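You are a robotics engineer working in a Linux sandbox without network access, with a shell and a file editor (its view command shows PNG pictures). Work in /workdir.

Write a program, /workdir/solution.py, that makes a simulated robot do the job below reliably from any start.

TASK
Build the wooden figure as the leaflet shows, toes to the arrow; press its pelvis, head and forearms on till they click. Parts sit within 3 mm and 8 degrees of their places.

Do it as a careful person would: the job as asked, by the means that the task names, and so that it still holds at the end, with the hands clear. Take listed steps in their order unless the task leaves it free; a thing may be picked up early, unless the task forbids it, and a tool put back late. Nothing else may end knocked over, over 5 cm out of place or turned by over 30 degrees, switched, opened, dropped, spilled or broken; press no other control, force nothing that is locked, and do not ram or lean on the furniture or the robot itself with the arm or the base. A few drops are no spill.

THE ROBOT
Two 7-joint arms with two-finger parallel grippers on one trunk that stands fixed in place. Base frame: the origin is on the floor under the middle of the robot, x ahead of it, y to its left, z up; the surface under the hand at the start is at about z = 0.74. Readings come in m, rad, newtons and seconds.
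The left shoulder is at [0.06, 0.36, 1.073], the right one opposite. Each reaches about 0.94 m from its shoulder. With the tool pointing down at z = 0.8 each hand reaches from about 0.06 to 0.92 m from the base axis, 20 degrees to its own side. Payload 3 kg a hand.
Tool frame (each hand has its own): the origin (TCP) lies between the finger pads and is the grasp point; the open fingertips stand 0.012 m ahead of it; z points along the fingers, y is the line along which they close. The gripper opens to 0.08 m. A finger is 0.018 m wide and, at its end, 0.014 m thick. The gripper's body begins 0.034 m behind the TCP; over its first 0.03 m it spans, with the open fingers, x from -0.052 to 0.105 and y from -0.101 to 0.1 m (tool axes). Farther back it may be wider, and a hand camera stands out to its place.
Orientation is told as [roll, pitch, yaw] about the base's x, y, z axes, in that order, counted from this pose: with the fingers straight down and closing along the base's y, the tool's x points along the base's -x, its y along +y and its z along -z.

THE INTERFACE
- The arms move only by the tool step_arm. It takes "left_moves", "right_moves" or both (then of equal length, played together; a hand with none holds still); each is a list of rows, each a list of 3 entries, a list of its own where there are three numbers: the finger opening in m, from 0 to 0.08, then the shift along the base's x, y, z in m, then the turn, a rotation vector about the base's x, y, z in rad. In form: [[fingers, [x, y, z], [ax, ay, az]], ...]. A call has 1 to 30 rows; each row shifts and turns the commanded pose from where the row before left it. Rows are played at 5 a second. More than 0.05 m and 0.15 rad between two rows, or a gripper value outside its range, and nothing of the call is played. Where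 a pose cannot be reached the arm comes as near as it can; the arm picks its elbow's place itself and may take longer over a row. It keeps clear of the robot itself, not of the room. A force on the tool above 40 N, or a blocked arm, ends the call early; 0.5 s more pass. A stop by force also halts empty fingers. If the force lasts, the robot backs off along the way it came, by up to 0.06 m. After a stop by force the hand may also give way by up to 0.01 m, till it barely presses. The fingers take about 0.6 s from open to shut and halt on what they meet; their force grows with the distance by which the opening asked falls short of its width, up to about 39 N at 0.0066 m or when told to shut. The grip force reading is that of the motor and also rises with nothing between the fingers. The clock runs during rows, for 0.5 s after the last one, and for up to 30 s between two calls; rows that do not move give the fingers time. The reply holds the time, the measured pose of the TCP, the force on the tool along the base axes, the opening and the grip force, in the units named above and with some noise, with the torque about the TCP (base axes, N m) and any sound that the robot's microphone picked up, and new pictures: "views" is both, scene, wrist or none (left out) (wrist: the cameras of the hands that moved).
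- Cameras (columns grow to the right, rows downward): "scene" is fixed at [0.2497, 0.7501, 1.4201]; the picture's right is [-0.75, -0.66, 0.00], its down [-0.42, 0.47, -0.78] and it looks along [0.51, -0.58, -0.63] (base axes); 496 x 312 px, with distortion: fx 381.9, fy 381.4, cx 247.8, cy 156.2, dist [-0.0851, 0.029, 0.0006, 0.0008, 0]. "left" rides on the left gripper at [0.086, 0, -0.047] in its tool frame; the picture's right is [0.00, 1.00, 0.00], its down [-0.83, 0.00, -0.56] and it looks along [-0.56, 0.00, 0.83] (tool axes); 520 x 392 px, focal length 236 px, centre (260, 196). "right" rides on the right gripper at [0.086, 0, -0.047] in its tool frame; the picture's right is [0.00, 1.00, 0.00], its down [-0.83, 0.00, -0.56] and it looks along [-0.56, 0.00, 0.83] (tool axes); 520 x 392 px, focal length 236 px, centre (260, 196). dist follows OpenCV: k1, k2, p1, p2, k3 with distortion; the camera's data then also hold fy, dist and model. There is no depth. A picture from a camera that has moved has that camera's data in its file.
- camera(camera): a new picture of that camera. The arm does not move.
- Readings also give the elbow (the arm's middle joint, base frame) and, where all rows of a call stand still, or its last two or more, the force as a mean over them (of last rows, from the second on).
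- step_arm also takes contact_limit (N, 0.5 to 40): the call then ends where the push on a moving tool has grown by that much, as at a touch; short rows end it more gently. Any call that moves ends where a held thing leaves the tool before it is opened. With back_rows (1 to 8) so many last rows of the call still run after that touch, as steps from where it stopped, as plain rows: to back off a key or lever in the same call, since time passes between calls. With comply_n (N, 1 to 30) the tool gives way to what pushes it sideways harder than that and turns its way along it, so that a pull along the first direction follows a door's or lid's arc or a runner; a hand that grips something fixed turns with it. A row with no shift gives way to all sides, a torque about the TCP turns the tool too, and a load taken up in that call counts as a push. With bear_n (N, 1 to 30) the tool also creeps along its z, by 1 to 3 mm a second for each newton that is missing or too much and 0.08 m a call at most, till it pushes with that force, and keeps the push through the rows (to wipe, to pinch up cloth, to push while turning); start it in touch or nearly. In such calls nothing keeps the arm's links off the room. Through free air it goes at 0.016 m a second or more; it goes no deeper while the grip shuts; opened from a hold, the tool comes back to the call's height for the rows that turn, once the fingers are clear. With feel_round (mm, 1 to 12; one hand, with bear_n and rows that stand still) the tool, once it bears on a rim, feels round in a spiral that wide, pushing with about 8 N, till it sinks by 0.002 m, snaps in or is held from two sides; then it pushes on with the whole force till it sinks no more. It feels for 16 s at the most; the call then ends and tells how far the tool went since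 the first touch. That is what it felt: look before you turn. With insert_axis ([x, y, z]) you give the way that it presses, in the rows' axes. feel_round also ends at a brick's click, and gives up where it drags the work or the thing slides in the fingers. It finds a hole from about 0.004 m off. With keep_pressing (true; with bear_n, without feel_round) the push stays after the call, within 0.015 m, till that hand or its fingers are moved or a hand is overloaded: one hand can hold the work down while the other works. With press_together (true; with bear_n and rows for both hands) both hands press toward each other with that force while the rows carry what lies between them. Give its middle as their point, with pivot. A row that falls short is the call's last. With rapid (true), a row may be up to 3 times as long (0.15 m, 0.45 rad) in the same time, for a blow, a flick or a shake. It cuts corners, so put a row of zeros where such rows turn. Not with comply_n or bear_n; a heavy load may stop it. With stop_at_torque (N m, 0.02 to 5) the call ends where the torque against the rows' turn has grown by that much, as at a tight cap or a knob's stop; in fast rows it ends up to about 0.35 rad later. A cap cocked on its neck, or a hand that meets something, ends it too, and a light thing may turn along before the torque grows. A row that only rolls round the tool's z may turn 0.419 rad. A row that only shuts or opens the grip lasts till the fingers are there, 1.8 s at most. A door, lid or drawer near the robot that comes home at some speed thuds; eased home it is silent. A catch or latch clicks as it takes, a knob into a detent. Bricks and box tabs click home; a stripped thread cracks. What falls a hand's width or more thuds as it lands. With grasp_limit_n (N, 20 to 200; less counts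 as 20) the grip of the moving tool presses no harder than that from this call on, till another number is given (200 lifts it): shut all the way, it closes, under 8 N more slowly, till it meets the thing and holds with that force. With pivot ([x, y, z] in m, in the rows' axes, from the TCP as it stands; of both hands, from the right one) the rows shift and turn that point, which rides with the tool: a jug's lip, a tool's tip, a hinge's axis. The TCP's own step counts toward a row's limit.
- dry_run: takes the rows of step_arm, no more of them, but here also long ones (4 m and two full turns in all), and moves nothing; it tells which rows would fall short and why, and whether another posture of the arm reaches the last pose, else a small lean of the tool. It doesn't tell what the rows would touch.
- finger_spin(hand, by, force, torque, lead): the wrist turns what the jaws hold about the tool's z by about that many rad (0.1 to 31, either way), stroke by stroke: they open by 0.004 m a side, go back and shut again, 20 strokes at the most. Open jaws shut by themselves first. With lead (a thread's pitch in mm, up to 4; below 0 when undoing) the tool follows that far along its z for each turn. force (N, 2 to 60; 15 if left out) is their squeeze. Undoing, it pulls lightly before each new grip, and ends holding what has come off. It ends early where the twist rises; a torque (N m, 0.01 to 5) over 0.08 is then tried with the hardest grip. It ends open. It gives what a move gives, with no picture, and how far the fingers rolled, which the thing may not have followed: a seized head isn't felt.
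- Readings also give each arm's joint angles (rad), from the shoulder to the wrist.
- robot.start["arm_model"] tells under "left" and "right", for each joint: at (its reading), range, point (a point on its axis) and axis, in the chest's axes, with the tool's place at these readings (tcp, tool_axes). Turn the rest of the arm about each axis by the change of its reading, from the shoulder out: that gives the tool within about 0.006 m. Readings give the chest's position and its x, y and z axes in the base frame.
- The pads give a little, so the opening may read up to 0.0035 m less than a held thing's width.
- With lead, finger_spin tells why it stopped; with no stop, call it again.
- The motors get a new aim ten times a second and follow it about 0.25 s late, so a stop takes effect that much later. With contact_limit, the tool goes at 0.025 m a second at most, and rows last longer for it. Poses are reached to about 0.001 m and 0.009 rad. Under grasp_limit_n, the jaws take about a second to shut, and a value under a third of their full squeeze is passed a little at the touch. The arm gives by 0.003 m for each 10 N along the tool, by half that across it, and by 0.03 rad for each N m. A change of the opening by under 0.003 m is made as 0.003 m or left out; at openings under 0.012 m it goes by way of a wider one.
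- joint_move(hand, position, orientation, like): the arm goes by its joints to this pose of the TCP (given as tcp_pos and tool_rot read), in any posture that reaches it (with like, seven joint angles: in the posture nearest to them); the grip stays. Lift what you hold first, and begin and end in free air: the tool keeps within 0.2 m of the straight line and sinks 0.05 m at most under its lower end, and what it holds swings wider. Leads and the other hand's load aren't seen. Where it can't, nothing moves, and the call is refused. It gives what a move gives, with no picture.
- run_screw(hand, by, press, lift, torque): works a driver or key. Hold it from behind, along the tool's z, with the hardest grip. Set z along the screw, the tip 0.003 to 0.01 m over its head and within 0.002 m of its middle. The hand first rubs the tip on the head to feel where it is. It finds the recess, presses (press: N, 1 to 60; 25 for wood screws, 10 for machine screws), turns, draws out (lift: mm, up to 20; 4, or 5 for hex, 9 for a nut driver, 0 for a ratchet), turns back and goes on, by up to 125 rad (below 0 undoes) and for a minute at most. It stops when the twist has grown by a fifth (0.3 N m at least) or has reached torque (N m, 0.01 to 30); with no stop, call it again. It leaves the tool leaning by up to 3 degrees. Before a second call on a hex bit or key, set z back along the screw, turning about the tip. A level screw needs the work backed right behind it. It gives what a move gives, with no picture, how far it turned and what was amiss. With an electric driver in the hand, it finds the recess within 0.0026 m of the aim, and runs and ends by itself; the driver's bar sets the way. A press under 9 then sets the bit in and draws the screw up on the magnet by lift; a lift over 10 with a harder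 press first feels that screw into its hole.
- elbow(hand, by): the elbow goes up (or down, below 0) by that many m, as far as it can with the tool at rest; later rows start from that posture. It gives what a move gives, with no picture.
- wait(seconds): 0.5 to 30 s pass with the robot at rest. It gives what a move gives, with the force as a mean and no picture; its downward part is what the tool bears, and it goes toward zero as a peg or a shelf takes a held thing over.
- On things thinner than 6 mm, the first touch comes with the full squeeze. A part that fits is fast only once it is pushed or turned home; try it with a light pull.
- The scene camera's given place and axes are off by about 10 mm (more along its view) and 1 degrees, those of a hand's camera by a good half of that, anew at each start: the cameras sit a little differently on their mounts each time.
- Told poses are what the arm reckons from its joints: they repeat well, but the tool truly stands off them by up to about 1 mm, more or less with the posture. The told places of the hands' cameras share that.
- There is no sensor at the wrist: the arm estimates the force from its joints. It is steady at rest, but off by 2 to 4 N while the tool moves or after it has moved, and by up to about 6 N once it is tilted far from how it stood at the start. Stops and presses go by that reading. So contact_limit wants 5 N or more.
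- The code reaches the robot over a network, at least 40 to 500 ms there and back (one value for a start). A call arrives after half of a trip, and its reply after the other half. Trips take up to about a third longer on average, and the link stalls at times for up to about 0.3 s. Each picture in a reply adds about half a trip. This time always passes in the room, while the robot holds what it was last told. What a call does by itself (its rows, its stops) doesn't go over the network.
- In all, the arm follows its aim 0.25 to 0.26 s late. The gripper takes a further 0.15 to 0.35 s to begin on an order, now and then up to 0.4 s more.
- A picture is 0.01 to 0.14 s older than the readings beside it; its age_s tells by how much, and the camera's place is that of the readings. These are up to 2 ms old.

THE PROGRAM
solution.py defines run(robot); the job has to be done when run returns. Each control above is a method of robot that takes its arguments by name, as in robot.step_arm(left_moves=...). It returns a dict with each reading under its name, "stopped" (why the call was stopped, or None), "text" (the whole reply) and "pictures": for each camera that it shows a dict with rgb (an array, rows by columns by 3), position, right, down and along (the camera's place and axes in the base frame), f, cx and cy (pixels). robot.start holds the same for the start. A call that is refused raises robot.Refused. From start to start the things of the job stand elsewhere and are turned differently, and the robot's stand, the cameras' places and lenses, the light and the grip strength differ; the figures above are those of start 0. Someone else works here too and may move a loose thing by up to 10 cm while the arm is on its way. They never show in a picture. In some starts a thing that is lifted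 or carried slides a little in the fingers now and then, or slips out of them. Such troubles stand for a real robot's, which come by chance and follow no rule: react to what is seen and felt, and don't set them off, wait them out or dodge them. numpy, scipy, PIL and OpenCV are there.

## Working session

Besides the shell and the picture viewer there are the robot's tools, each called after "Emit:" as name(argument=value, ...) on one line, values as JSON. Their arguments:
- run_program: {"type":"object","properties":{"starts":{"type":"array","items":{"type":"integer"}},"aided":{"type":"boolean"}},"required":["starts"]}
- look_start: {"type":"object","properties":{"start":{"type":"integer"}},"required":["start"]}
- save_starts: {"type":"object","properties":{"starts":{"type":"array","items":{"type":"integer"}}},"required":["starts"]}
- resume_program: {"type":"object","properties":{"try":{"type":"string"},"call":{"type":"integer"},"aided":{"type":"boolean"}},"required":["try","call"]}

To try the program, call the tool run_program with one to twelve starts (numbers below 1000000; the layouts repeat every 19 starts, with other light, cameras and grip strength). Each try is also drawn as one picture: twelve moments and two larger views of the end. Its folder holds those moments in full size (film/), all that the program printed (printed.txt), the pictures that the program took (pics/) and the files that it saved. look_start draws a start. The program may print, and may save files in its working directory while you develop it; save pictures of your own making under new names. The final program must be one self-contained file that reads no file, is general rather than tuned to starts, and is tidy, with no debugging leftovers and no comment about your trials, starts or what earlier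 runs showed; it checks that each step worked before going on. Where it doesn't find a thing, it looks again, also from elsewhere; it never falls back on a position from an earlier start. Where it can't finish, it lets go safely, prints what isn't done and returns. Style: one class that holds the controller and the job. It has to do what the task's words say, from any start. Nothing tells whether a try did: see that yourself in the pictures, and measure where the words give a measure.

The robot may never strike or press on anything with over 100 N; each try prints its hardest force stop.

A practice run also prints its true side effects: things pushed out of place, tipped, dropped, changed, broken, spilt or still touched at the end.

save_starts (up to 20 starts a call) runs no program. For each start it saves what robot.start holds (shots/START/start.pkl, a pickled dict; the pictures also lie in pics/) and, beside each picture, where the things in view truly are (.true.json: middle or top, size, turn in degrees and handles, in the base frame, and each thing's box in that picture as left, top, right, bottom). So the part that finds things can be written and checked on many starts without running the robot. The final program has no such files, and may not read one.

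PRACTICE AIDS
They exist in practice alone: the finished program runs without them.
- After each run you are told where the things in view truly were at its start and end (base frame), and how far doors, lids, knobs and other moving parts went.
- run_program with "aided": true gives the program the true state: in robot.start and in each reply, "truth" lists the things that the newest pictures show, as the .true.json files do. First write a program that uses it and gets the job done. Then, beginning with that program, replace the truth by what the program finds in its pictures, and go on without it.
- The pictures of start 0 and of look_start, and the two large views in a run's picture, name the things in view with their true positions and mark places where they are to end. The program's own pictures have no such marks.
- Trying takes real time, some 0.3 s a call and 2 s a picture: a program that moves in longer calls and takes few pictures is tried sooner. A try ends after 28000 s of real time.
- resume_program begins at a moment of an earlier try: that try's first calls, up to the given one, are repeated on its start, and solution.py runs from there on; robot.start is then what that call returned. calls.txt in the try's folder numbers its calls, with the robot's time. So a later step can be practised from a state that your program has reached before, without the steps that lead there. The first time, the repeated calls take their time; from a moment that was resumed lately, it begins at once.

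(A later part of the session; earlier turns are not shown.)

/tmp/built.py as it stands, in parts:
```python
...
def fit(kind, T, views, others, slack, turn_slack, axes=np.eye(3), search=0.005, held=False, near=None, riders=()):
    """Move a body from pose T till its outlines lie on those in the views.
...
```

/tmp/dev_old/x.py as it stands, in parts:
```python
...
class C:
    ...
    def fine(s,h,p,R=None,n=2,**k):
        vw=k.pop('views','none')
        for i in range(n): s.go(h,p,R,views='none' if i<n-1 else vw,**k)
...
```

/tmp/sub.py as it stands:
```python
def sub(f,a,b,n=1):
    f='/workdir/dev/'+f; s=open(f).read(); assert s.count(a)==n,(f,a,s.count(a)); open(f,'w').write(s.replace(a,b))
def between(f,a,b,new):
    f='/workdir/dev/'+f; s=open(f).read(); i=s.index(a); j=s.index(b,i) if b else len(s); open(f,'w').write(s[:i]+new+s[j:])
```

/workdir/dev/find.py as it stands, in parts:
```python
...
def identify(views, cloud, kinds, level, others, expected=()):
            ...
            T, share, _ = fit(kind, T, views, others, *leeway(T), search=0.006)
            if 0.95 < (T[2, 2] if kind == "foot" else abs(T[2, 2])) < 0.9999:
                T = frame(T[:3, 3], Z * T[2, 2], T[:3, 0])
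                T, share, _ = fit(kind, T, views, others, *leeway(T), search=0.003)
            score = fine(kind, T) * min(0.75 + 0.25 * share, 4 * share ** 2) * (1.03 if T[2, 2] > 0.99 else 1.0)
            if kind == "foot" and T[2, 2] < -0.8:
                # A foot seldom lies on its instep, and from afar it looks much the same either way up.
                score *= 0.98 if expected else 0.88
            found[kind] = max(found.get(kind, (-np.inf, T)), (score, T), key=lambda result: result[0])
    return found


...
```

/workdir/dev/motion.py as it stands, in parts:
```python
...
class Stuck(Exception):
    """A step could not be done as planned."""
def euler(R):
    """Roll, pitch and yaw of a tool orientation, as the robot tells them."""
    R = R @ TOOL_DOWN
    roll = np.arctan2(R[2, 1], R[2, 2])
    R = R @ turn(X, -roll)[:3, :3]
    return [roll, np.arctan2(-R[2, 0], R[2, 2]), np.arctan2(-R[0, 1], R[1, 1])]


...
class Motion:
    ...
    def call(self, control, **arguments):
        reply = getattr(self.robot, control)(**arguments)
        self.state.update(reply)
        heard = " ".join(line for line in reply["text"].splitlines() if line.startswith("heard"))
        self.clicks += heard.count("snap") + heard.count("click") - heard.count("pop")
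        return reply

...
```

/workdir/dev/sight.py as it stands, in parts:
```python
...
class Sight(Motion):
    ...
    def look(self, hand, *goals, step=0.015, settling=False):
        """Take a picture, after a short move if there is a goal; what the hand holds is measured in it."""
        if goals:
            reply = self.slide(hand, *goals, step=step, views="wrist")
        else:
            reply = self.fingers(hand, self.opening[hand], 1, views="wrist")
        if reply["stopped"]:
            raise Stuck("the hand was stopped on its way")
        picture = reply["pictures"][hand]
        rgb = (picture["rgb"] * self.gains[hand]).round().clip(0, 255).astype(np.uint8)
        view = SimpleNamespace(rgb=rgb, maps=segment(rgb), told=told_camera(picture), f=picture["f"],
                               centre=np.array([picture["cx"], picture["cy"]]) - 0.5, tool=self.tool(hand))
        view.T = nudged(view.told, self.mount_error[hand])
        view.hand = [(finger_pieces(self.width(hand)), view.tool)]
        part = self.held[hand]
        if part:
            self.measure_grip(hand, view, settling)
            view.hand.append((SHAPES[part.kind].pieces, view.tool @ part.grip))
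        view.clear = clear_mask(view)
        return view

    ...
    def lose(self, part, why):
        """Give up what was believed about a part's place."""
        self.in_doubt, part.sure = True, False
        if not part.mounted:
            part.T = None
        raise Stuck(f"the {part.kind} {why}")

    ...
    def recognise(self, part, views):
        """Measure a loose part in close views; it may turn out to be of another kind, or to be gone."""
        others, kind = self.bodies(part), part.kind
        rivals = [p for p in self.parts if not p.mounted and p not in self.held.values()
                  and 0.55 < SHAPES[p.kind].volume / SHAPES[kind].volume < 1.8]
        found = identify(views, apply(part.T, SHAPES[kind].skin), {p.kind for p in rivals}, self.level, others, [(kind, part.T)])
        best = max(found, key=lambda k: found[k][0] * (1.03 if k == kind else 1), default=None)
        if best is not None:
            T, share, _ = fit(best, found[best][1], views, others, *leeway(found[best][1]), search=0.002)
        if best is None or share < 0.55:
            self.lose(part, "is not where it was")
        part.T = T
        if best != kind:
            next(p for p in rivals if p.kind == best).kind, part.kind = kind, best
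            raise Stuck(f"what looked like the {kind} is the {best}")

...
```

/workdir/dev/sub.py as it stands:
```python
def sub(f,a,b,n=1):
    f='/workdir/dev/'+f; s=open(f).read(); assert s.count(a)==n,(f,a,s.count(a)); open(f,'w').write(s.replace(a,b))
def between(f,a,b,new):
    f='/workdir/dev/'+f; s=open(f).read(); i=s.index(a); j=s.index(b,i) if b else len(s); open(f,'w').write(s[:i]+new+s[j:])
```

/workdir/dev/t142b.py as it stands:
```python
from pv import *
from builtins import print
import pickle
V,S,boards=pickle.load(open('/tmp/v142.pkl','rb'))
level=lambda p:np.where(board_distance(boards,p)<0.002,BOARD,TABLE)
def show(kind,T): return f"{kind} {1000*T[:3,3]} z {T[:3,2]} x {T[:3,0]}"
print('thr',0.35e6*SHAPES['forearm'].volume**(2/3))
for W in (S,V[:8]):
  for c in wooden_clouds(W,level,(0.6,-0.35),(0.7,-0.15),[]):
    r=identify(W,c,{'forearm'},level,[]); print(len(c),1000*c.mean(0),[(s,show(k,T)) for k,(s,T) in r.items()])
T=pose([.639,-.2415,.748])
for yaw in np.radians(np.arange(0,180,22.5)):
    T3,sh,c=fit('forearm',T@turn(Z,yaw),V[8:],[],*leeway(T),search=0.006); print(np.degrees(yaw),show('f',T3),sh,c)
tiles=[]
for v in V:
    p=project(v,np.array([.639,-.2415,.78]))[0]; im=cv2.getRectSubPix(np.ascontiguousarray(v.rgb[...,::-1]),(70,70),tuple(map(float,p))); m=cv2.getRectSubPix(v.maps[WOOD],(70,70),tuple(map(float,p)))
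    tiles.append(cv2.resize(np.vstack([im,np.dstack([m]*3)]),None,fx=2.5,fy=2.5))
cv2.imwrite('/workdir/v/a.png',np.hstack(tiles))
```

View /workdir/v/a.png

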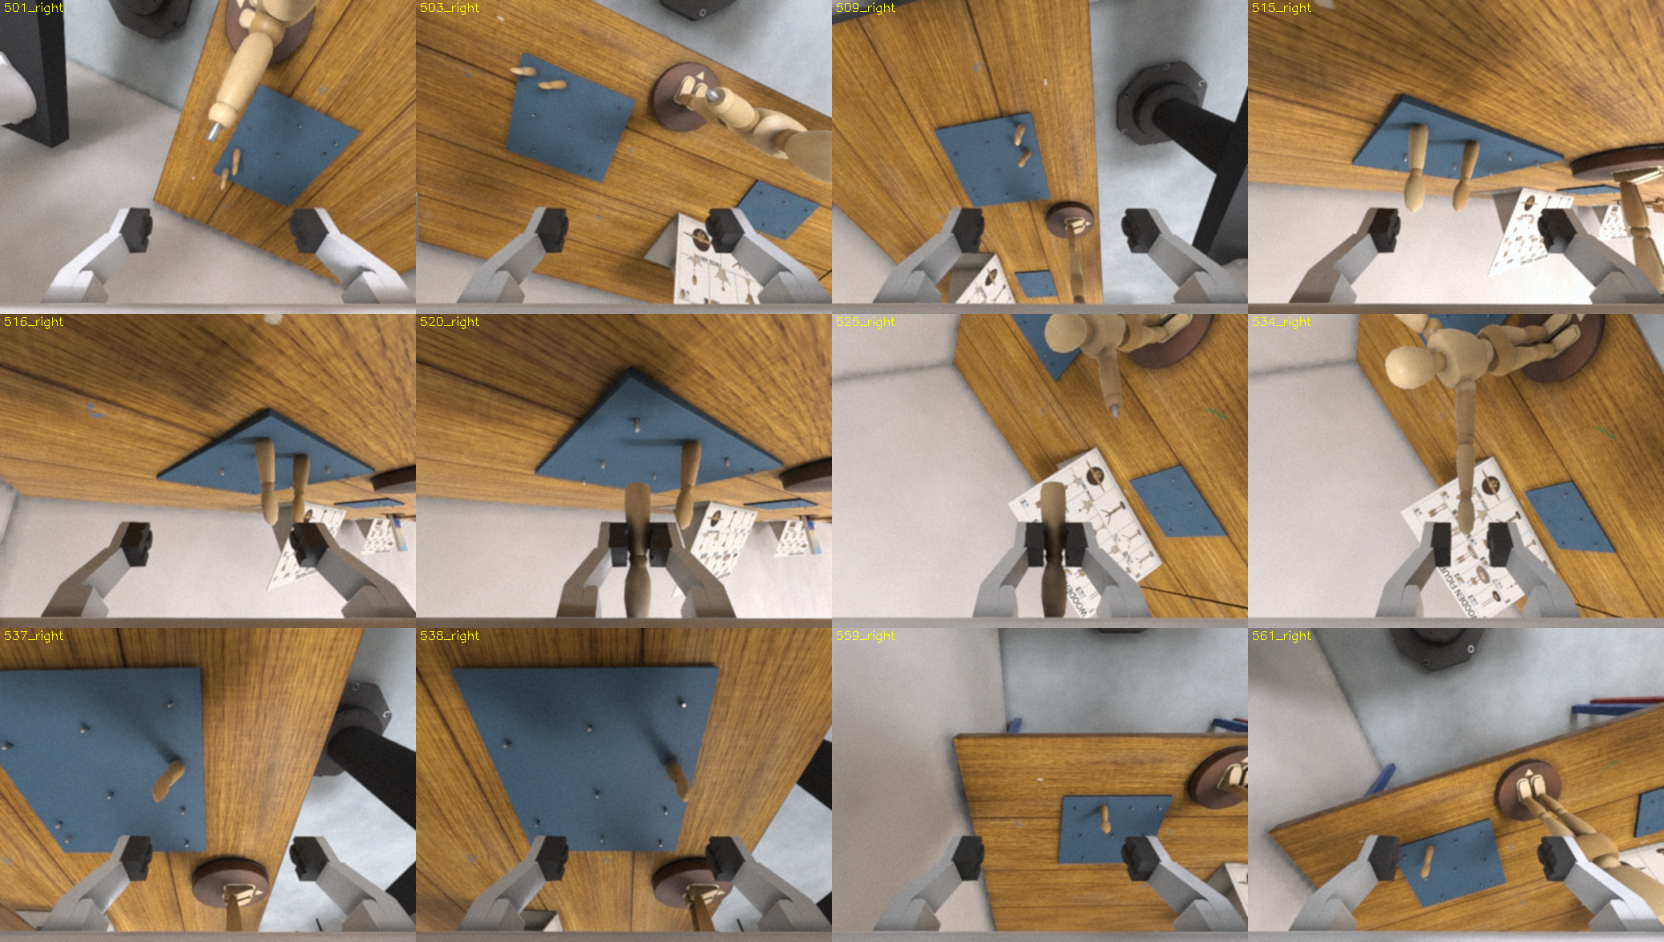

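```bash
cd /workdir/dev; cat motion.py
```

```text
from shapes import *
from scipy.spatial import cKDTree
from scipy.sparse.csgraph import dijkstra
import itertools

HANDS = {"left": 1, "right": -1}
OPEN = 0.08
WALL_GAP = 0.02
MOUNT = frame([0.086, 0, -0.047], [-0.56, 0, 0.83], Y)


class Stuck(Exception):
    """A step could not be done as planned."""


def euler(R):
    """Roll, pitch and yaw of a tool orientation, as the robot tells them."""
    R = R @ TOOL_DOWN
    roll = np.arctan2(R[2, 1], R[2, 2])
    R = R @ turn(X, -roll)[:3, :3]
    return [roll, np.arctan2(-R[2, 0], R[2, 2]), np.arctan2(-R[0, 1], R[1, 1])]


def shifted(T, by):
    return pose(T[:3, 3] + by, T[:3, :3])


def gap(A, B):
    """The shift and the turn, in base axes, that lead from pose A to pose B."""
    return B[:3, 3] - A[:3, 3], Rotation.from_matrix(B[:3, :3] @ A[:3, :3].T).as_rotvec()


def close(A, B, shift, twist):
    """Whether two poses differ by less than a shift and a turn."""
    return bool((np.linalg.norm(gap(A, B), axis=1) < [shift, twist]).all())


def aimed(eye, at, heading):
    """The tool pose that puts its camera at eye, looking at a point, with the fingers toward heading."""
    along = unit(np.subtract(at, eye))
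    return frame(eye, along, np.cross(heading, along)) @ inv(MOUNT)


def arm_balls(arm, q):
    """Centres and radii of balls around the forearm, the wrist and (the last five) the gripper."""
    points, axes, tool = forward(arm, q)
    elbow, wrist = points[:, 3], points[:, 4]
    along, inward = arm["axes"][0, 2] * axes[:, 4], arm["axes"][0, 2] * axes[:, 5]
    forearm = [(0, -0.005, 0.058), (0, 0.04, 0.06), (0, 0.085, 0.06), (0.06, 0.08, 0.055), (0.12, 0.06, 0.06), (0.18, 0.035, 0.065),
               (0.24, 0.005, 0.066), (0.31, 0, 0.068)]
    balls = [(wrist - back * along + aside * inward, radius) for back, aside, radius in forearm]
    balls += [(elbow + side * 0.06 * axes[:, 3], 0.075) for side in (1, -1)]
    local = [((0, 0, -0.2), 0.055), ((0, 0, -0.25), 0.05), ((0, 0, -0.01), 0.035), ((0, 0, -0.09), 0.06),
             ((0, 0.07, -0.08), 0.055), ((0, -0.07, -0.08), 0.055), ((0.08, 0, -0.055), 0.035)]
    balls += [(tool[:, :3, 3] + tool[:, :3, :3] @ centre, radius) for centre, radius in local]
    return np.stack([centre for centre, _ in balls], 1), np.array([radius for _, radius in balls]), tool


def other(hand):
    return "right" if hand == "left" else "left"


def backed(T, by):
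    """A tool pose drawn back along the fingers."""
    return T @ pose([0, 0, -by])


class Motion:
    def __init__(self, robot):
        self.robot = robot
        self.state = dict(robot.start)
        self.clicks = 0
        self.arms = {hand: arm_from(robot.start, hand) for hand in HANDS}
        self.opening = {hand: OPEN for hand in HANDS}
        self.held = {hand: None for hand in HANDS}
        self.trail = {hand: [self.joints(hand)] for hand in HANDS}
        self.parking = {}
        for hand, side in HANDS.items():
            q, cost = postures(self.arms[hand], frame([0.34, 0.38 * side, 1.14], -Z, -X)[None])
            self.parking[hand] = q[0, cost.argmin()]
        self.random = np.random.default_rng(0)
        self.way_out = {hand: None for hand in HANDS}
        self.last_goal, self.shunned = None, []
        self.parts = [SimpleNamespace(number=k, kind=kind, T=None, mounted=kind == "base", carrier=None, height=TABLE, sure=True)
                      for k, kind in enumerate(STOCK)]
        self.base, self.boards = self.parts[0], []
        self.mount_error = {hand: np.zeros(6) for hand in HANDS}
        self.gains = {hand: np.ones(3) for hand in HANDS}
        self.unseen = np.zeros((0, 3))
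        self.fixtures = block(np.arange(0.3, 1.0, 0.02), np.arange(-0.6, 0.7, 0.02), [TABLE + 0.19])
        self.fixtures[(self.fixtures[:, 0] > 0.75) & (self.fixtures[:, 1] > -0.05), 2] = TABLE + 0.25
        self.front, self.back, self.end = 0.3, 1.0, -0.52

    # ---- moving ----

    def call(self, control, **arguments):
        reply = getattr(self.robot, control)(**arguments)
        self.state.update(reply)
        heard = " ".join(line for line in reply["text"].splitlines() if line.startswith("heard"))
        self.clicks += heard.count("snap") + heard.count("click") - heard.count("pop")
        return reply

    def tool(self, hand):
        rotation = Rotation.from_euler("xyz", self.state[hand + "_tool_rot"]).as_matrix()
        return pose(self.state[hand + "_tcp_pos"], rotation @ TOOL_DOWN)

    def joints(self, hand):
        return np.array(self.state[hand + "_joint angles"])

    def width(self, hand):
        return self.state[hand + "_grip_width"]

    def rows(self, hand, goals, step):
        """Rows that lead the tool from pose to pose in straight lines."""
        rows = []
        for here, goal in zip([self.tool(hand)] + goals, goals):
            shift, twist = gap(here, goal)
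            count = min(int(max(np.linalg.norm(shift) / step, np.linalg.norm(twist) / 0.08)) + 1, 29 // len(goals))
            rows += [[self.opening[hand], list(shift / count), list(twist / count)]] * count
        return rows + [[self.opening[hand], [0, 0, 0], [0, 0, 0]]]

    def slide(self, hand, *goals, step=0.015, **options):
        return self.call("step_arm", **{hand + "_moves": self.rows(hand, list(goals), step)}, **options)

    def fingers(self, hand, opening, rows=3, **options):
        self.opening[hand] = opening
        return self.call("step_arm", **{hand + "_moves": [[opening, [0, 0, 0], [0, 0, 0]]] * rows}, **options)

    def figure(self):
        """The base and the parts on it."""
        return [part for part in self.parts if part.mounted]

    def standing(self, *ignored):
        """The parts whose places are known and that no hand carries."""
        ignored = [*ignored, *self.held.values()] + self.figure() * (self.base in self.held.values())
        return [part for part in self.parts if part.T is not None and part not in ignored]

    def obstacles(self, *ignored):
        """Points on the easel, the pegs and the known parts, and where something unseen may be."""
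        return np.vstack([self.fixtures, self.unseen] + [apply(part.T, SHAPES[part.kind].skin) for part in self.standing(*ignored)])

    def level(self, points):
        """The height of what lies under points: the table, a board or the figure's base."""
        z = np.where(board_distance(self.boards, points) < 0.002, BOARD, TABLE)
        if self.base in self.standing():
            z = np.where(np.linalg.norm(points[..., :2] - self.base.T[:2, 3], axis=-1) < 0.069, TABLE + 0.022, z)
        return z

    def wall_distance(self, points):
        return np.minimum(self.back - points[..., 0], points[..., 1] - self.end + WALL_GAP)

    def gripper_room(self, tools, opening, points):
        """How far the gripper stays from the points, the table and the walls at each tool pose, up to 3 cm."""
        tools, boxes = np.array(tools), gripper_boxes(opening)
        corners = np.vstack([block(*box.T) for box in boxes])
        low, high = corners.min(0) - 0.03, corners.max(0) + 0.03
        middle = tools[:, :3, 3] - 0.08 * tools[:, :3, 2]
        points = points[((points > middle.min(0) - 0.19) & (points < middle.max(0) + 0.19)).all(1)]
        room = []
        for T in tools:
            local = (points - T[:3, 3]) @ T[:3, :3]
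            local = local[((local > low) & (local < high)).all(1)]
            room.append(box_distance(boxes, local).min(initial=0.03))
        placed = corners @ tools[:, :3, :3].transpose(0, 2, 1) + tools[:, None, :3, 3]
        return np.minimum(room, np.minimum(placed[..., 2] - self.level(placed) + 0.002, self.wall_distance(placed) - 0.005).min(1))

    def arm_room(self, hand, q, tree):
        """How far the arm behind the gripper stays from obstacles, walls and the other arm in each posture."""
        centres, radii, _ = arm_balls(self.arms[hand], q)
        second = other(hand)
        aside = self.joints(second) if self.held[second] else self.parking[second]
        apart = np.linalg.norm(centres[:, :, None] - arm_balls(self.arms[second], aside[None])[0], axis=-1) - radii[:, None] - radii
        centres, radii = centres[:, :-5], radii[:-5]
        near = np.minimum(tree.query(centres, distance_upper_bound=0.12)[0], self.wall_distance(centres))
        near = np.minimum(near, centres[..., 2] - BOARD)
        return np.minimum((near - radii).min(1), apart.min((1, 2)))

    def room(self, hand, q, space):
        """How far the whole arm stays from everything in each posture; what it holds is also kept over the table."""
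        tools, tree = forward(self.arms[hand], q)[2], space.tree
        room = np.minimum(self.arm_room(hand, q, tree), self.gripper_room(tools, self.width(hand), tree.data))
        part = self.held[hand]
        if part:
            skin = apply(part.grip, SHAPES[part.kind].skin[::3]) @ tools[:, :3, :3].transpose(0, 2, 1) + tools[:, None, :3, 3]
            near = np.minimum(tree.query(skin, distance_upper_bound=0.03)[0], skin[..., 2] - BOARD)
            room = np.min([room, near.min(1), self.wall_distance(skin).min(1), tools[:, 0, 3] - self.front + space.overhang], 0)
            if part.kind == "base":
                room[(tools @ part.grip)[:, 2, 2] < (self.tool(hand) @ part.grip)[2, 2] - 0.04] = -1
        return room

    def reach(self, hand, chains, tree):
        """For each chain of nearby tool poses, the best posture at its first pose and its cost (infinite: none)."""
        arm, chains = self.arms[hand], np.array(chains)
        q, cost = postures(arm, chains[:, 0])
        cost = cost + 0.05 * abs(q - self.joints(hand)).max(2)
        for T in (T for side, T in self.shunned if side == hand):
            cost += 1.5 * np.exp(-(((chains[:, 0] - T) * [2, 2, 2, 20]) ** 2).sum((1, 2)))[:, None]
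        which = np.nonzero(np.isfinite(cost))
        if len(which[0]):
            following = q[which]
            room = self.arm_room(hand, following, tree)
            fine = room > 0.012
            for k in range(1, chains.shape[1]):
                before = following
                following, met = settle(arm, chains[which[0], k], before, 7, margin=0.08, pull=0.0)
                fine &= met & (abs(following - before).max(1) < 0.7) & (self.arm_room(hand, following, tree) > 0.005)
            cost[which] = np.where(fine, cost[which] + 30 * np.maximum(0.04 - room, 0), np.inf)
        best = cost.argmin(1)
        return q[np.arange(len(q)), best], cost.min(1)

    def waypoints(self, hand, start, goal, scatter):
        """The start, the goal, and raised, withdrawn or earlier postures to go by, strewn wider with scatter."""
        arm, seeds, vias = self.arms[hand], [], []
        for q, T in zip((start, goal), forward(arm, np.array([start, goal]))[2]):
            inward = unit((arm["points"][0] - T[:3, 3]) * [1, 1, 0])
            for back, rise, draw in [(0.05, 0.02, 0), (0, 0.08, 0), (0.03, 0.16, 0.03), (0.08, 0.05, 0.1), (0, 0.27, 0.12)] * (1 + 2 * scatter):
                vias.append(shifted(backed(T, back), rise * Z + draw * inward + self.random.normal(0, 0.025 * scatter, 3)))
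                seeds.append(q + self.random.normal(0, 0.1 * scatter, 7))
        q, met = settle(arm, np.array(vias), np.array(seeds), 12, margin=0.1, pull=0.0)
        hubs = start + self.random.uniform(0, 1, (16, 7)) * (goal - start)
        hubs[:, :4] += self.random.uniform(0.3, 1, (16, 1)) * ([0.0, -0.3, 0.0, 2.0] - hubs[:, :4])
        return np.vstack([start, goal, q[met], hubs, self.parking[hand], *self.trail[hand][-5:]])

    def passable(self, hand, ends, rooms, space):
        """Whether the joints can go straight from one posture to another; rooms tell how tight the two ends are."""
        count = int(np.clip(np.linalg.norm((ends[1] - ends[0]) * [40, 40, 30, 30, 18, 18, 8]), 4, 60))
        q, steps = np.linspace(*ends, count), np.arange(count)
        track = forward(self.arms[hand], q)[2][:, :3, 3]
        swing = np.linalg.norm(track - np.linspace(track[0], track[-1], count), axis=1).max()
        first, last = rooms - 0.2 * abs(rooms)
        need = np.minimum(first + 0.002 * (steps - 1), last + 0.002 * (steps[::-1] - 1))
        need = np.clip(need, min(0.003, rooms.min() - 0.001), space.margin)
        return (swing < 0.19 and track[:, 2].min() > track[[0, -1], 2].min() - 0.04
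                and all((self.room(hand, q[k::3], space) >= need[k::3]).all() for k in range(3)))

    def travel(self, hand, goal, posture=None):
        """Go to a tool pose in free air by the joints, round whatever is in the way; an idle other hand goes aside."""
        if not self.held[other(hand)] and posture is not self.parking[hand]:
            self.park(other(hand))
        tree, self.last_goal = cKDTree(self.obstacles()), (hand, goal)
        if posture is None:
            (posture,), (cost,) = self.reach(hand, [[goal]], tree)
            if not np.isfinite(cost):
                raise Stuck("a pose is out of reach")
        for scatter, margin, overhang in ((0, 0.02, 0.01), (1, 0.015, 0.04), (1, 0.01, 0.1), (2, 0.005, 0.3)):
            if self.route(hand, goal, posture, SimpleNamespace(tree=tree, scatter=scatter, margin=margin, overhang=overhang)):
                return
        raise Stuck("there is no free way")

    def route(self, hand, goal, posture, space):
        """Look for the shortest free chain of joint moves to a posture and follow it; tells whether there was one."""
        nodes = self.waypoints(hand, self.joints(hand), posture, space.scatter)
        tools, rooms = forward(self.arms[hand], nodes)[2], self.room(hand, nodes, space)
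        tools[1] = goal
        length, checked, here = abs(nodes[:, None] - nodes).max(2) + 0.7, set(), 0
        length[2:, 2:] += 4 * np.maximum(TABLE + 0.4 - np.minimum.outer(tools[2:, 2, 3], tools[2:, 2, 3]), 0)
        if self.held[hand]:
            length += 8 * np.maximum(tools[:, 2, 3] - tools[:2, 2, 3].max() - 0.07, 0)
        length[2:][rooms[2:] < 0.6 * space.margin] = np.inf
        while here != 1:
            onward, legs = dijkstra(length.T, indices=1, return_predecessors=True)[1], []
            if onward[here] < 0 or len(checked) > 150 * (1 + space.scatter):
                return False
            while not legs or legs[-1][1] != 1:
                at = legs[-1][1] if legs else here
                legs.append((at, onward[at]))
            unchecked = [leg for leg in legs if leg not in checked]
            if unchecked:
                leg = unchecked[-1]
                checked.add(leg)
                if not self.passable(hand, nodes[list(leg)], rooms[list(leg)], space):
                    length[leg] = np.inf
                continue
            ahead, start = onward[here], self.joints(hand)
            try:
                self.follow(hand, tools[ahead], nodes[ahead])
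                here = ahead
            except self.robot.Refused:
                if (self.joints(hand) != start).any():
                    return False
                length[here, ahead] = np.inf
        return True

    def follow(self, hand, goal, posture):
        """Move the joints straight to a posture; with a load in short stretches, lest the arm take a way of its own."""
        count = int(abs(posture - self.joints(hand)).max() / 0.9) + 1 if self.held[hand] else 1
        between = np.linspace(self.joints(hand), posture, count + 1)[1:]
        for q, T in zip(between, [*forward(self.arms[hand], between)[2][:-1], goal]):
            if self.call("joint_move", hand=hand, position=list(T[:3, 3]), orientation=euler(T[:3, :3]), like=list(q))["stopped"]:
                raise Stuck("the arm was stopped on its way")
        self.trail[hand].append(self.joints(hand))

    def parked(self, hand):
        return abs(self.joints(hand) - self.parking[hand]).max() < 0.1

    def park(self, hand):
        if not self.parked(hand):
            self.travel(hand, forward(self.arms[hand], self.parking[hand][None])[2][0], self.parking[hand])
```

View /workdir/runs/049_start135/film.png

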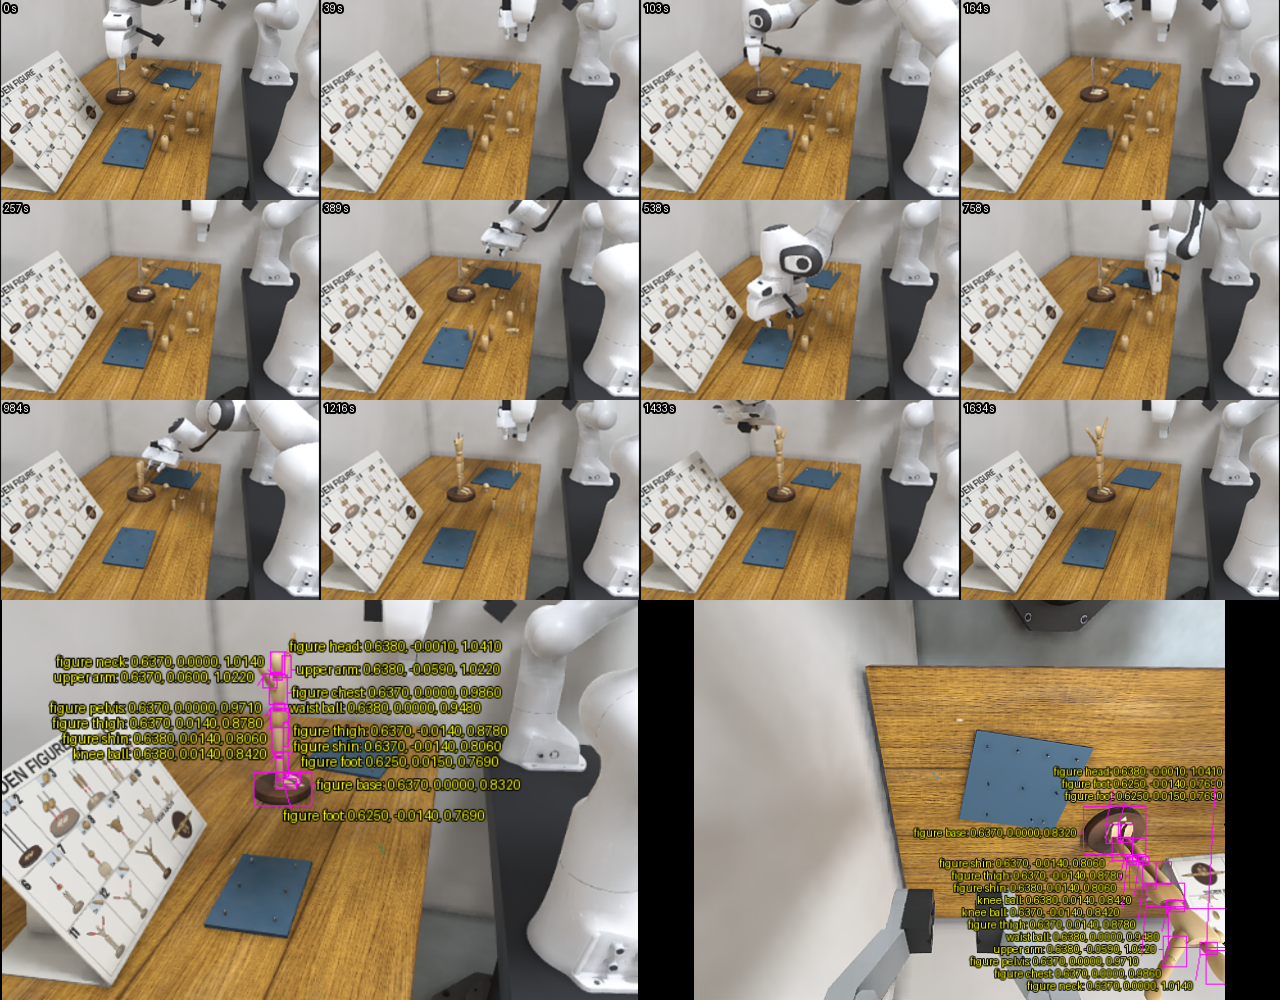

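```bash
cd /workdir/dev; export OPENBLAS_NUM_THREADS=1; mkdir -p bak14; cp find.py sight.py motion.py job.py bak14/; python3 - <<'E'
from sub import *
sub('find.py','''            found[kind] = max(found.get(kind, (-np.inf, T)), (score, T), key=lambda result: result[0])
    return found
''','''            found[kind] = max(found.get(kind, (-np.inf, T, 0)), (score, T, share), key=lambda result: result[0])
    if all(share < 0.7 for _, _, share in found.values()):
        # Where no resting pose fits, a part may lean on its peg or on something beside it.
        for kind, (score, T, _) in list(found.items()):
            for search in (0.008, 0.003):
                T, share, _ = fit(kind, T, views, others, 0.004, 0.25, search=search)
            if share > 0.8 and fine(kind, T) > 1.1 * score:
                found[kind] = (0.95 * fine(kind, T), T, share)
    return found
''')
sub('sight.py','''raise Stuck("the hand was stopped on its way")''','''raise Stuck(f"the hand was stopped on its way: {reply['stopped']}")''')
sub('motion.py','''            if self.call("joint_move", hand=hand, position=list(T[:3, 3]), orientation=euler(T[:3, :3]), like=list(q))["stopped"]:
                raise Stuck("the arm was stopped on its way")''','''            reply = self.call("joint_move", hand=hand, position=list(T[:3, 3]), orientation=euler(T[:3, :3]), like=list(q))
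            if reply["stopped"]:
                raise Stuck(f"the arm was stopped on its way: {reply['stopped']}")''')
E
grep -n "identify" *.py | grep -v "^built\|^t[0-9]"; sed -i 's/for k,(s,T) in r.items()/for k,(s,T,_) in r.items()/' t142b.py; python3 t142b.py | head -4; grep -ho "stopped.*" ../runs/04[5-8]*/out.txt | cut -c1-70 | sed 's/[0-9.]\+/N/g' | sort | uniq -c | sort -rn | head -20; sed -n 488,900p job.py
```

```text
find.py:142:def identify(views, cloud, kinds, level, others, expected=()):
find.py:208:        results = [identify(views, cloud, set(kinds), level, known) for cloud in wooden_clouds(views, level, low, high, known)]
ft.py:20:            UPWARD['foot']=[up]; f=find.identify(vs,cloud,{'foot'},level,others); res.append(f"{np.round(up,1).tolist()}:{f['foot'][0]:.0f}/z{f['foot'][1][2,2]:.2f}" if f else '-')
ft2.py:19:            UPWARD['foot']=[up]; f=find.identify(vs,apply(T0,SHAPES[kind].skin),{'foot'},level,others)['foot']; s.append((f[0],fit('foot',f[1],vs,others,*leeway(f[1]),search=0.002)[1]))
rc.py:19:        f=find.identify(vs,apply(T0,SHAPES[kind].skin),kinds,level,others,[(kind,T0)]); best=max(f,key=lambda k:f[k][0]*(1.03 if k==kind else 1))
sight.py:202:        found = identify(views, apply(part.T, SHAPES[kind].skin), {p.kind for p in rivals}, self.level, others, [(kind, part.T)])
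thr 144.20183116243146
134 [ 638.99 -301.13  780.82] [(np.float64(458.63168028387673), 'forearm [ 639.05 -301.14  748.77] z [-0.  0.  1.] x [ 0.01 -1.    0.  ]')]
127 [ 639.02 -241.18  779.82] [(np.float64(448.10949037116575), 'forearm [ 638.95 -241.14  748.84] z [-0.  0.  1.] x [ 0.01 -1.    0.  ]')]
136 [ 641.88 -247.15  781.31] [(np.float64(401.3285100716956), 'forearm [ 639.13 -240.51  751.25] z [ 0.08 -0.22  0.97] x [ 0.05 -0.97 -0.22]')]
      6 stopped on its way @ follow
      6 stopped : the held thing left the tool; the commanded pose is now the 
      4 stopped on its way @ look
        """Stand the base at a place with its arrow toward the robot, in two goes if need be; tells whether it stands so."""
        goals = [table_goal(facing(place) @ turn(Z, yaw), 4 * abs(yaw) + 2 * bool(yaw)) for yaw in np.radians(np.arange(-180, 180, 30))]
        for _ in range(4):
            if close(self.base.T, facing(place), 0.012, 0.12):
                return True
            plan = self.plan(self.base, goals) or self.uncover(self.base, goals) and self.plan(self.base, goals)
            if not plan:
                break
            self.pick(plan)
            self.put_down(plan.hand, goals)
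        return False

    def make_way(self, part):
        """Move the base aside if it keeps the arms from a good grip on a part."""
        def cost(base_pose):
            stood = self.base.T
            self.carry(self.base, base_pose)
            plan = self.plan(part, self.free_spots(part))
            self.carry(self.base, stood)
            return plan.grasp.cost if plan else 100

        places, enough = self.base_places(0.5, 0.078), cost(pose(-Z)) + 1.5
        while len(places) and cost(self.base.T) > enough:
            place = places[np.linalg.norm(places - self.site, axis=1).argmin()]
            if cost(facing(place)) < enough:
                self.move_base(place)
            places = places[np.linalg.norm(places - place, axis=1) > 0.035]

    def set_base(self):
        """Clear a site where both hands can work, fetch forward what the figure would shut off, and stand the base there."""
        if self.base.T is None:
            self.lose(self.base, "can't be found")
        if not upright(self.base.T):
            self.remove(self.base)
            self.lose(self.base, "had fallen over")
        places = self.base_places(0.15)
        cost = 2 * abs(places[:, 0] - 0.6) + 3 * abs(places[:, 1]) + 0.08 * sum(self.crowds(part, places) for part in self.loose())
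        while np.isfinite(cost.min(initial=np.inf)):
            self.site = places[cost.argmin()]
            awkward = [part for part in sorted(self.loose(), key=lambda part: part.T[0, 3])
                       if self.crowds(part, self.site) or behind(middle_of(part), self.site, 0.4) and self.shut_off(part)]
            for part in [part for part in awkward if not self.set_aside(part, limit=3.0)]:
                self.make_way(part)
                self.remove(part)
            if not any(self.crowds(part, self.site, 0.008) for part in self.loose()) and self.move_base(self.site):
                break
            cost[np.linalg.norm(places - self.site, axis=1) < 0.025] = np.inf
        self.base_home, self.site = self.base.T, self.base.T[:3, 3]

    def tool_over(self, hand, seat, height, aside=(0, 0, 0)):
        """The tool pose that holds its part so high over the seat, shifted and turned aside if need be."""
        return home_of(seat) @ pose([*aside[:2], height]) @ turn(Z, seat.spin + aside[2]) @ inv(self.held[hand].grip)

    def over_seat(self, hand, seat):
        """Where the held part's hole is, seen from its seat."""
        return (inv(home_of(seat)) @ self.tool(hand) @ self.held[hand].grip)[:3, 3]

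    def sink(self, hand, seat, height, step):
        """Push the held part along its pin down to a height, giving way to the pin; tells whether it got there freely."""
        goal = shifted(self.tool(hand), (height - self.over_seat(hand, seat)[2]) * home_of(seat)[:3, 2])
        return not self.slide(hand, goal, step=step, contact_limit=9, comply_n=2)["stopped"]

    def wriggle(self, hand, seat):
        """Twist the held part to and fro about its seat's axis while bearing down on it."""
        home = home_of(seat)
        goals = [home @ pose(-depth * Z) @ turn(Z, angle) @ inv(home) @ self.tool(hand)
                 for depth, angle in ((0.003, 0.06), (0.007, -0.06), (0.01, 0))]
        self.slide(hand, *goals, step=0.0005, contact_limit=15, comply_n=2)

    def thread(self, hand, seat):
        """Slip the held part over the tip of its pin and on as far as the hand may go, feeling for the hole if need be."""
        way, carrier, tip = self.way_to(hand, goals_of(seat)), seat.carrier.part, apply(seat.at, seat.pin * Z)
        part, seat.spin, views = self.held[hand], way.goal.spin, self.views_from(hand, way)
        deepest = max(way.height, 0.003) if seat.kind in CLICKING else way.height
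        self.measure_mounted(carrier, views)
        turns = [(0, 0, 0.07), (0, 0, -0.07)] * (seat.kind in ("pelvis", "chest"))
        for aside in [(0, 0, 0), (0, 0, 0), *turns, *[apply(turn(Z, k * np.pi / 3), 0.002 * X) for k in (0, 3, 1, 4, 2, 5)]]:
            self.check_grip(hand)
            self.way_out[hand] = self.tool_over(hand, seat, way.goal.hover)
            self.measure_mounted(carrier, views + [self.look(hand, self.tool_over(hand, seat, seat.pin + 0.014))], tip)
            self.check_grip(hand)
            self.slide(hand, self.tool_over(hand, seat, seat.pin + 0.003, aside), step=0.005, contact_limit=9)
            free = self.sink(hand, seat, seat.pin - 0.007, 0.0008)
            if not free and seat.kind == "pelvis" and self.over_seat(hand, seat)[2] < seat.pin:
                self.wriggle(hand, seat)
            self.look(hand)
            *off, height = self.over_seat(hand, seat)
            if np.linalg.norm(np.subtract(off, aside[:2])) < 0.0035 and height < seat.pin - 0.005:
                if free and deepest < seat.pin - 0.008:
                    self.sink(hand, seat, deepest, 0.003)
                return
            self.slide(hand, shifted(self.tool(hand), (seat.pin + 0.014 - height) * home_of(seat)[:3, 2]), step=0.005)
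            views = [self.look(hand, T) for T in way.viewpoints]
        raise Stuck(f"the {seat.kind} doesn't go on its pin")

    def press(self, hand, seat, clicks):
        """Press the held part home, harder each time, till so many clicks have been heard in all; tells whether it met its seat."""
        axis, unmet = home_of(seat)[:3, 2], 0
        rows = {hand + "_moves": [[0.0, list(-0.0006 * axis), [0, 0, 0]]] * 14}
        if seat.kind != "forearm":
            self.call("step_arm", **rows, contact_limit=12, comply_n=2)
        for force in (21, 28, 34):
            unmet += not self.call("step_arm", **rows, contact_limit=max(force - axis @ self.state[hand + "_contact_force"], 5))["stopped"]
            if self.clicks >= clicks or unmet == 2:
                break
        return self.clicks >= clicks or unmet < 2

    def assume(self, seat, part):
        """Take it that a part sits on a seat; a round one counts as not turned, and an upper arm sags by its play on the pin."""
        sag = pose(seat.pin / 2 * Z) @ turn(Y, 0.03 * (seat.kind == "upper arm")) @ pose(-seat.pin / 2 * Z)
        seat.part, part.T = part, home_of(seat) @ sag @ turn(Z, 0.0 if seat.kind in ROUND else seat.spin)
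        part.mounted, part.carrier, part.height, part.sure = True, seat.carrier.part, TABLE + seat.on_base[2, 3], False

    def confirm(self, seat, *views, least=0.55):
        """Whether a seat's part is seen on it, in these views or in new ones; if not, it counts as gone astray."""
        part = seat.part
        part.sure = bool(views) and self.sits(part, views, least)
        if not part.sure:
            views = self.views_of(middle_of(part), 2, 0.5)
            self.measure_mounted(part.carrier, views)
            part.sure = self.sits(part, views, least)
        if not part.sure:
            seat.part, part.mounted, part.T = None, False, None
        return part.sure

    def mount(self, seat, *views):
        """Put a part on its seat and see that it sits there; one that is found nowhere else may be on it already."""
        if seat.kind == "forearm" and not (seat.carrier.part and seat.carrier.part.sure):
            self.mount(seat.carrier)
        astray = [part for part in self.parts if part.kind == seat.kind and part.T is None]
        if astray and not seat.part:
            self.assume(seat, astray[0])
            if self.confirm(seat, least=0.35 if seat.threaded else 0.55):
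                return
        if not seat.part:
            hand = self.fetch(seat)
            part, clicks, seat.threaded = self.held[hand], self.clicks, False
            self.thread(hand, seat)
            if seat.kind in CLICKING and not self.press(hand, seat, clicks + 1):
                raise Stuck(f"the {seat.kind} has missed its pin")
            self.assume(seat, part)
            seat.threaded = True
            views = [self.let_go(hand)]
        if not self.confirm(seat, *views):
            self.suspect(seat.kind, home_of(seat))
            raise Stuck(f"the {seat.kind} doesn't sit on its pin")

    def fasten(self):
        """Press the clicking parts again, the last one first, till each of them has been heard to take."""
        seats = [seat for seat in self.seats.values() if seat.kind in CLICKING and seat.part]
        for seat in seats[::-1]:
            plan = self.clicks < len(seats) and self.plan(seat.part, None)
            if plan:
                self.grip(plan)
                self.press(plan.hand, seat, len(seats))
                self.let_go(plan.hand)
        if self.clicks < len(seats):
            raise Stuck("no click was heard")

    def swing_chest(self, angle):
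        """Turn the chest on the spine by one of the forearms, and a little more for the play in the shoulder."""
        plan, chest = cheapest(self.plan(self.seats[hand + " forearm"].part, None) for hand in HANDS), self.seats["chest"].part
        if not plan:
            raise Stuck("no forearm can be gripped")
        self.grip(plan)
        swing = chest.T @ turn(Z, angle + 0.015 * np.sign(angle)) @ inv(chest.T)
        self.slide(plan.hand, swing @ self.tool(plan.hand), step=0.0015, contact_limit=7)
        self.carry(chest, swing @ chest.T)
        self.let_go(plan.hand)

    def inspect(self):
        """See that the head and the arms are still on; put back what is not."""
        views = self.views_of(middle_of(self.seats["neck"].part), 2, 0.5)
        self.measure_mounted(self.seats["chest"].part, views)
        for seat in self.seats.values():
            if seat.kind in ("head", "upper arm", "forearm"):
                if seat.part:
                    self.assume(seat, seat.part)
                self.mount(seat, *views)
        self.fasten()

    def straighten(self):
        """Bring the whole figure's shoulders in line with its legs."""
        chest = self.seats["chest"].part
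        for _ in range(4):
            self.inspect()
            along, across, _ = chest.T[:3, 0] @ self.base.T[:3, :3]
            angle = np.arctan(across / along)
            if abs(angle) < 0.03:
                return
            self.swing_chest(-angle)
        raise Stuck("the chest doesn't turn straight")

    def foot_angle(self, seat):
        """Look at a foot on its rod and tell by how much its toes are turned outward."""
        views = self.views_of(apply(home_of(seat), [0, -0.01, 0.008]), 2, 0.9)
        self.measure_mounted(self.base, views)
        self.find_spin(seat.part, views)
        return (seat.side * gap(home_of(seat), seat.part.T)[1][2] + 1.2) % (2 * np.pi) - 1.2

    def stroke(self, seat, start, end, ignored=()):
        """The best way to turn a foot with a fingertip against its side or, where there is no room, on its instep; or None."""
        points, side, way = self.obstacles(seat.part, *ignored), seat.side, np.sign(start - end)
        tree, choices, home = cKDTree(points), [], shifted(home_of(seat), max(seat.part.height - 0.001 - home_of(seat)[2, 3], 0) * Z)
        for on_top, opening, tilt, flip in itertools.product((False, True), (0.03, 0.06), (0.3, 0.5), (1, -1)):
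            reach = opening / 2 + 0.007
            place = [side * reach, -0.022, 0.0101] if on_top else [side * way * (reach + 0.017), -0.028, 0.0025 + 0.009 * np.sin(tilt)]
            touch = backed(frame(place, [0, np.sin(tilt), -np.cos(tilt)], flip * Y), 0.012)
            angles = np.linspace(start, end - 0.35 * way, 4) if on_top else np.linspace(start + 0.2 * way, end, 4)
            arc = [home @ turn(Z, side * angle) @ touch for angle in angles]
            chain = [backed(arc[0], 0.05), *arc, backed(arc[-1], 0.05)]
            room = self.gripper_room(chain, opening, points).min()
            for hand in HANDS if room > 0.002 else ():
                (posture,), (cost,) = self.reach(hand, [chain], tree)
                choices.append(SimpleNamespace(hand=hand, posture=posture, chain=chain, opening=opening, on_top=on_top,
                                               cost=cost + 9 * on_top + 0.5 * self.parked(hand) - 50 * room))
        return cheapest(choices)

    def nudge(self, seat, start, end):
        """Turn a foot on its rod from one angle to another."""
        while not (stroke := self.stroke(seat, start, end)):
            if not self.clear_round(self.base, lambda blockers: self.stroke(seat, start, end, blockers)):
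                raise Stuck(f"the {seat.name} can't be reached")
        hand, chain, on_top, side, way = stroke.hand, stroke.chain, stroke.on_top, seat.side, np.sign(start - end)
        self.travel(hand, chain[0], stroke.posture)
        self.fingers(hand, stroke.opening, 1)
        self.way_out[hand] = chain[0]
        if self.slide(hand, backed(chain[1], 0.004 * on_top), step=0.005, contact_limit=9)["stopped"]:
            raise Stuck(f"a finger met something on its way to the {seat.name}")
        self.way_out[hand] = chain[-1]
        self.slide(hand, *[backed(T, -0.0012 * on_top) for T in chain[1:-1]], step=0.004)
        self.slide(hand, shifted(chain[-2], 0.002 * side * way * home_of(seat)[:3, 0] * (not on_top)), chain[-1], step=0.008)
        self.way_out[hand], seat.part.T = None, home_of(seat) @ turn(Z, side * end)

    def square(self, seat):
        """Turn a foot till its toes point the arrow's way."""
        aim, angle = 0.02, self.foot_angle(seat)
        for _ in range(6):
            if abs(angle) < 0.06:
                return
            end = max(aim, angle - 1.2) if angle > 0 else 0.0
            self.nudge(seat, angle, end)
            before, angle = angle, self.foot_angle(seat)
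            if end == aim and before > 0 and abs(angle) < 0.2:
                aim += 0.01 - angle
        raise Stuck(f"the {seat.name} doesn't turn to the arrow")

    def steps(self):
        """What is to be done, in order: the words for it, the method and its seats, and whether all later steps need it."""
        squaring = [(f"turn the {hand} foot to the arrow", self.square, [self.seats[hand + " foot"]], False) for hand in HANDS]
        steps = [("find the parts", self.explore, [], True), ("stand the base in reach", self.set_base, [], True)]
        for seat in list(self.seats.values())[1:]:
            steps += squaring * (seat.kind == "pelvis") + [(f"put the {seat.name} on", self.mount, [seat], True)]
            steps += [step for step in squaring if step[2][0] is seat]
            steps += [("press the clicking parts home", self.fasten, [], False)] * (seat.kind in CLICKING)
        steps += [("see that the figure stands whole", self.inspect, [], False), *squaring]
        return steps + [("set the shoulders straight", self.straighten, [], False)]

    def build(self):
        steps, undone = self.steps(), {}
        for k, (words, method, seats, needed) in enumerate(steps):
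            undone[words] = self.persist(method, *seats, tries=8 if needed else 3)
            if undone[words] and needed:
                undone.update({later[0]: "not begun" for later in steps[k + 1:]})
                break
        for hand in HANDS:
            self.in_doubt = False
            undone[f"take the {hand} hand away"] = self.persist(self.park, hand, tries=3)
        for hand in HANDS:
            if self.held[hand]:
                self.lower(hand)
        print("\n".join(f"Not done: {words} ({amiss})." for words, amiss in undone.items() if amiss) or "The figure is built.")
```

```bash
cd /workdir/dev; export OPENBLAS_NUM_THREADS=1; python3 - <<'E'
from sub import *
sub('sight.py','''        """Measure a loose part in close views; it may turn out to be of another kind, or to be gone."""
''','''        """Measure a loose part in close views; it may turn out to be of another kind, or to be gone.

        After several mishaps a poor likeness will do, since a try with the fingers tells more than yet another look.
        """
''')
sub('sight.py','''        if best is None or share < 0.55:
            self.lose(part, "is not where it was")''','''        if best is None or share < (0.55 if len(self.shunned) < 4 else 0.25):
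            self.lose(part, "is not where it was")''')
E
(time python3 rc.py '04[678]_start*') > /tmp/rc_new.txt 2>&1 &
(time python3 rc.py '04[678]_start*' bak14/find.py) > /tmp/rc_old.txt 2>&1; wait; diff /tmp/rc_old.txt /tmp/rc_new.txt; wc -l /tmp/rc_new.txt; cat /tmp/rc_new.txt | head -40
```

```text
15c15
< 543 369.94846367836
---
> 543 372.9111523628235
17,19c17,19
< real	6m10.936s
< user	5m51.930s
< sys	0m7.118s
---
> real	6m13.938s
> user	5m56.925s
> sys	0m4.434s
19 /tmp/rc_new.txt
46_start106 133 chest chest sh0.76 tilt0/0 yaw17/-163
46_start106 137 chest chest sh0.75 tilt0/0 yaw17/-162
46_start106 205 forearm forearm sh1.00 tilt0/52 yaw-92/-94
46_start114 207 forearm forearm sh0.99 tilt0/52 yaw-91/-78
46_start115 148 thigh thigh sh0.85 tilt84/84 yaw-180/14
46_start115 160 pelvis pelvis sh0.80 tilt96/96 yaw47/47
46_start115 195 chest chest sh0.84 tilt0/0 yaw11/-169
47_start119 29 chest chest sh0.79 tilt0/0 yaw-39/141
47_start119 144 pelvis pelvis sh0.70 tilt97/97 yaw163/163
47_start121 23 pelvis pelvis sh0.82 tilt96/96 yaw-1/-1
47_start122 111 pelvis pelvis sh0.81 tilt98/99 yaw-163/-163
47_start122 177 forearm forearm sh1.00 tilt0/52 yaw-89/89
48_start127 115 pelvis pelvis sh0.84 tilt96/96 yaw-98/-99
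48_start128 183 forearm forearm sh0.99 tilt0/52 yaw-89/-88
543 372.9111523628235

real	6m13.938s
user	5m56.925s
sys	0m4.434s
```

```bash
cd /workdir; export OPENBLAS_NUM_THREADS=1; python3 dev/build.py; cp solution.py dev/built_050.py; diff solution.py dev/built_049.py | head -60; python3 -c "import solution"
```

```text
2371 151184 147
784,791c784
<             found[kind] = max(found.get(kind, (-np.inf, T, 0)), (score, T, share), key=lambda result: result[0])
<     if all(share < 0.7 for _, _, share in found.values()):
<         # Where no resting pose fits, a part may lean on its peg or on something beside it.
<         for kind, (score, T, _) in list(found.items()):
<             for search in (0.008, 0.003):
<                 T, share, _ = fit(kind, T, views, others, 0.004, 0.25, search=search)
<             if share > 0.8 and fine(kind, T) > 1.1 * score:
<                 found[kind] = (0.95 * fine(kind, T), T, share)
---
>             found[kind] = max(found.get(kind, (-np.inf, T)), (score, T), key=lambda result: result[0])
1216,1218c1209,1210
<             reply = self.call("joint_move", hand=hand, position=list(T[:3, 3]), orientation=euler(T[:3, :3]), like=list(q))
<             if reply["stopped"]:
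<                 raise RuntimeError(f"the arm was stopped on its way: {reply['stopped']}")
---
>             if self.call("joint_move", hand=hand, position=list(T[:3, 3]), orientation=euler(T[:3, :3]), like=list(q))["stopped"]:
>                 raise RuntimeError("the arm was stopped on its way")
1245c1237
<             raise RuntimeError(f"the hand was stopped on its way: {reply['stopped']}")
---
>             raise RuntimeError("the hand was stopped on its way")
1397,1400c1389
<         """Measure a loose part in close views; it may turn out to be of another kind, or to be gone.
< 
<         After several mishaps a poor likeness will do, since a try with the fingers tells more than yet another look.
<         """
---
>         """Measure a loose part in close views; it may turn out to be of another kind, or to be gone."""
1408c1397
<         if best is None or share < (0.55 if len(self.shunned) < 4 else 0.25):
---
>         if best is None or share < 0.55:
```

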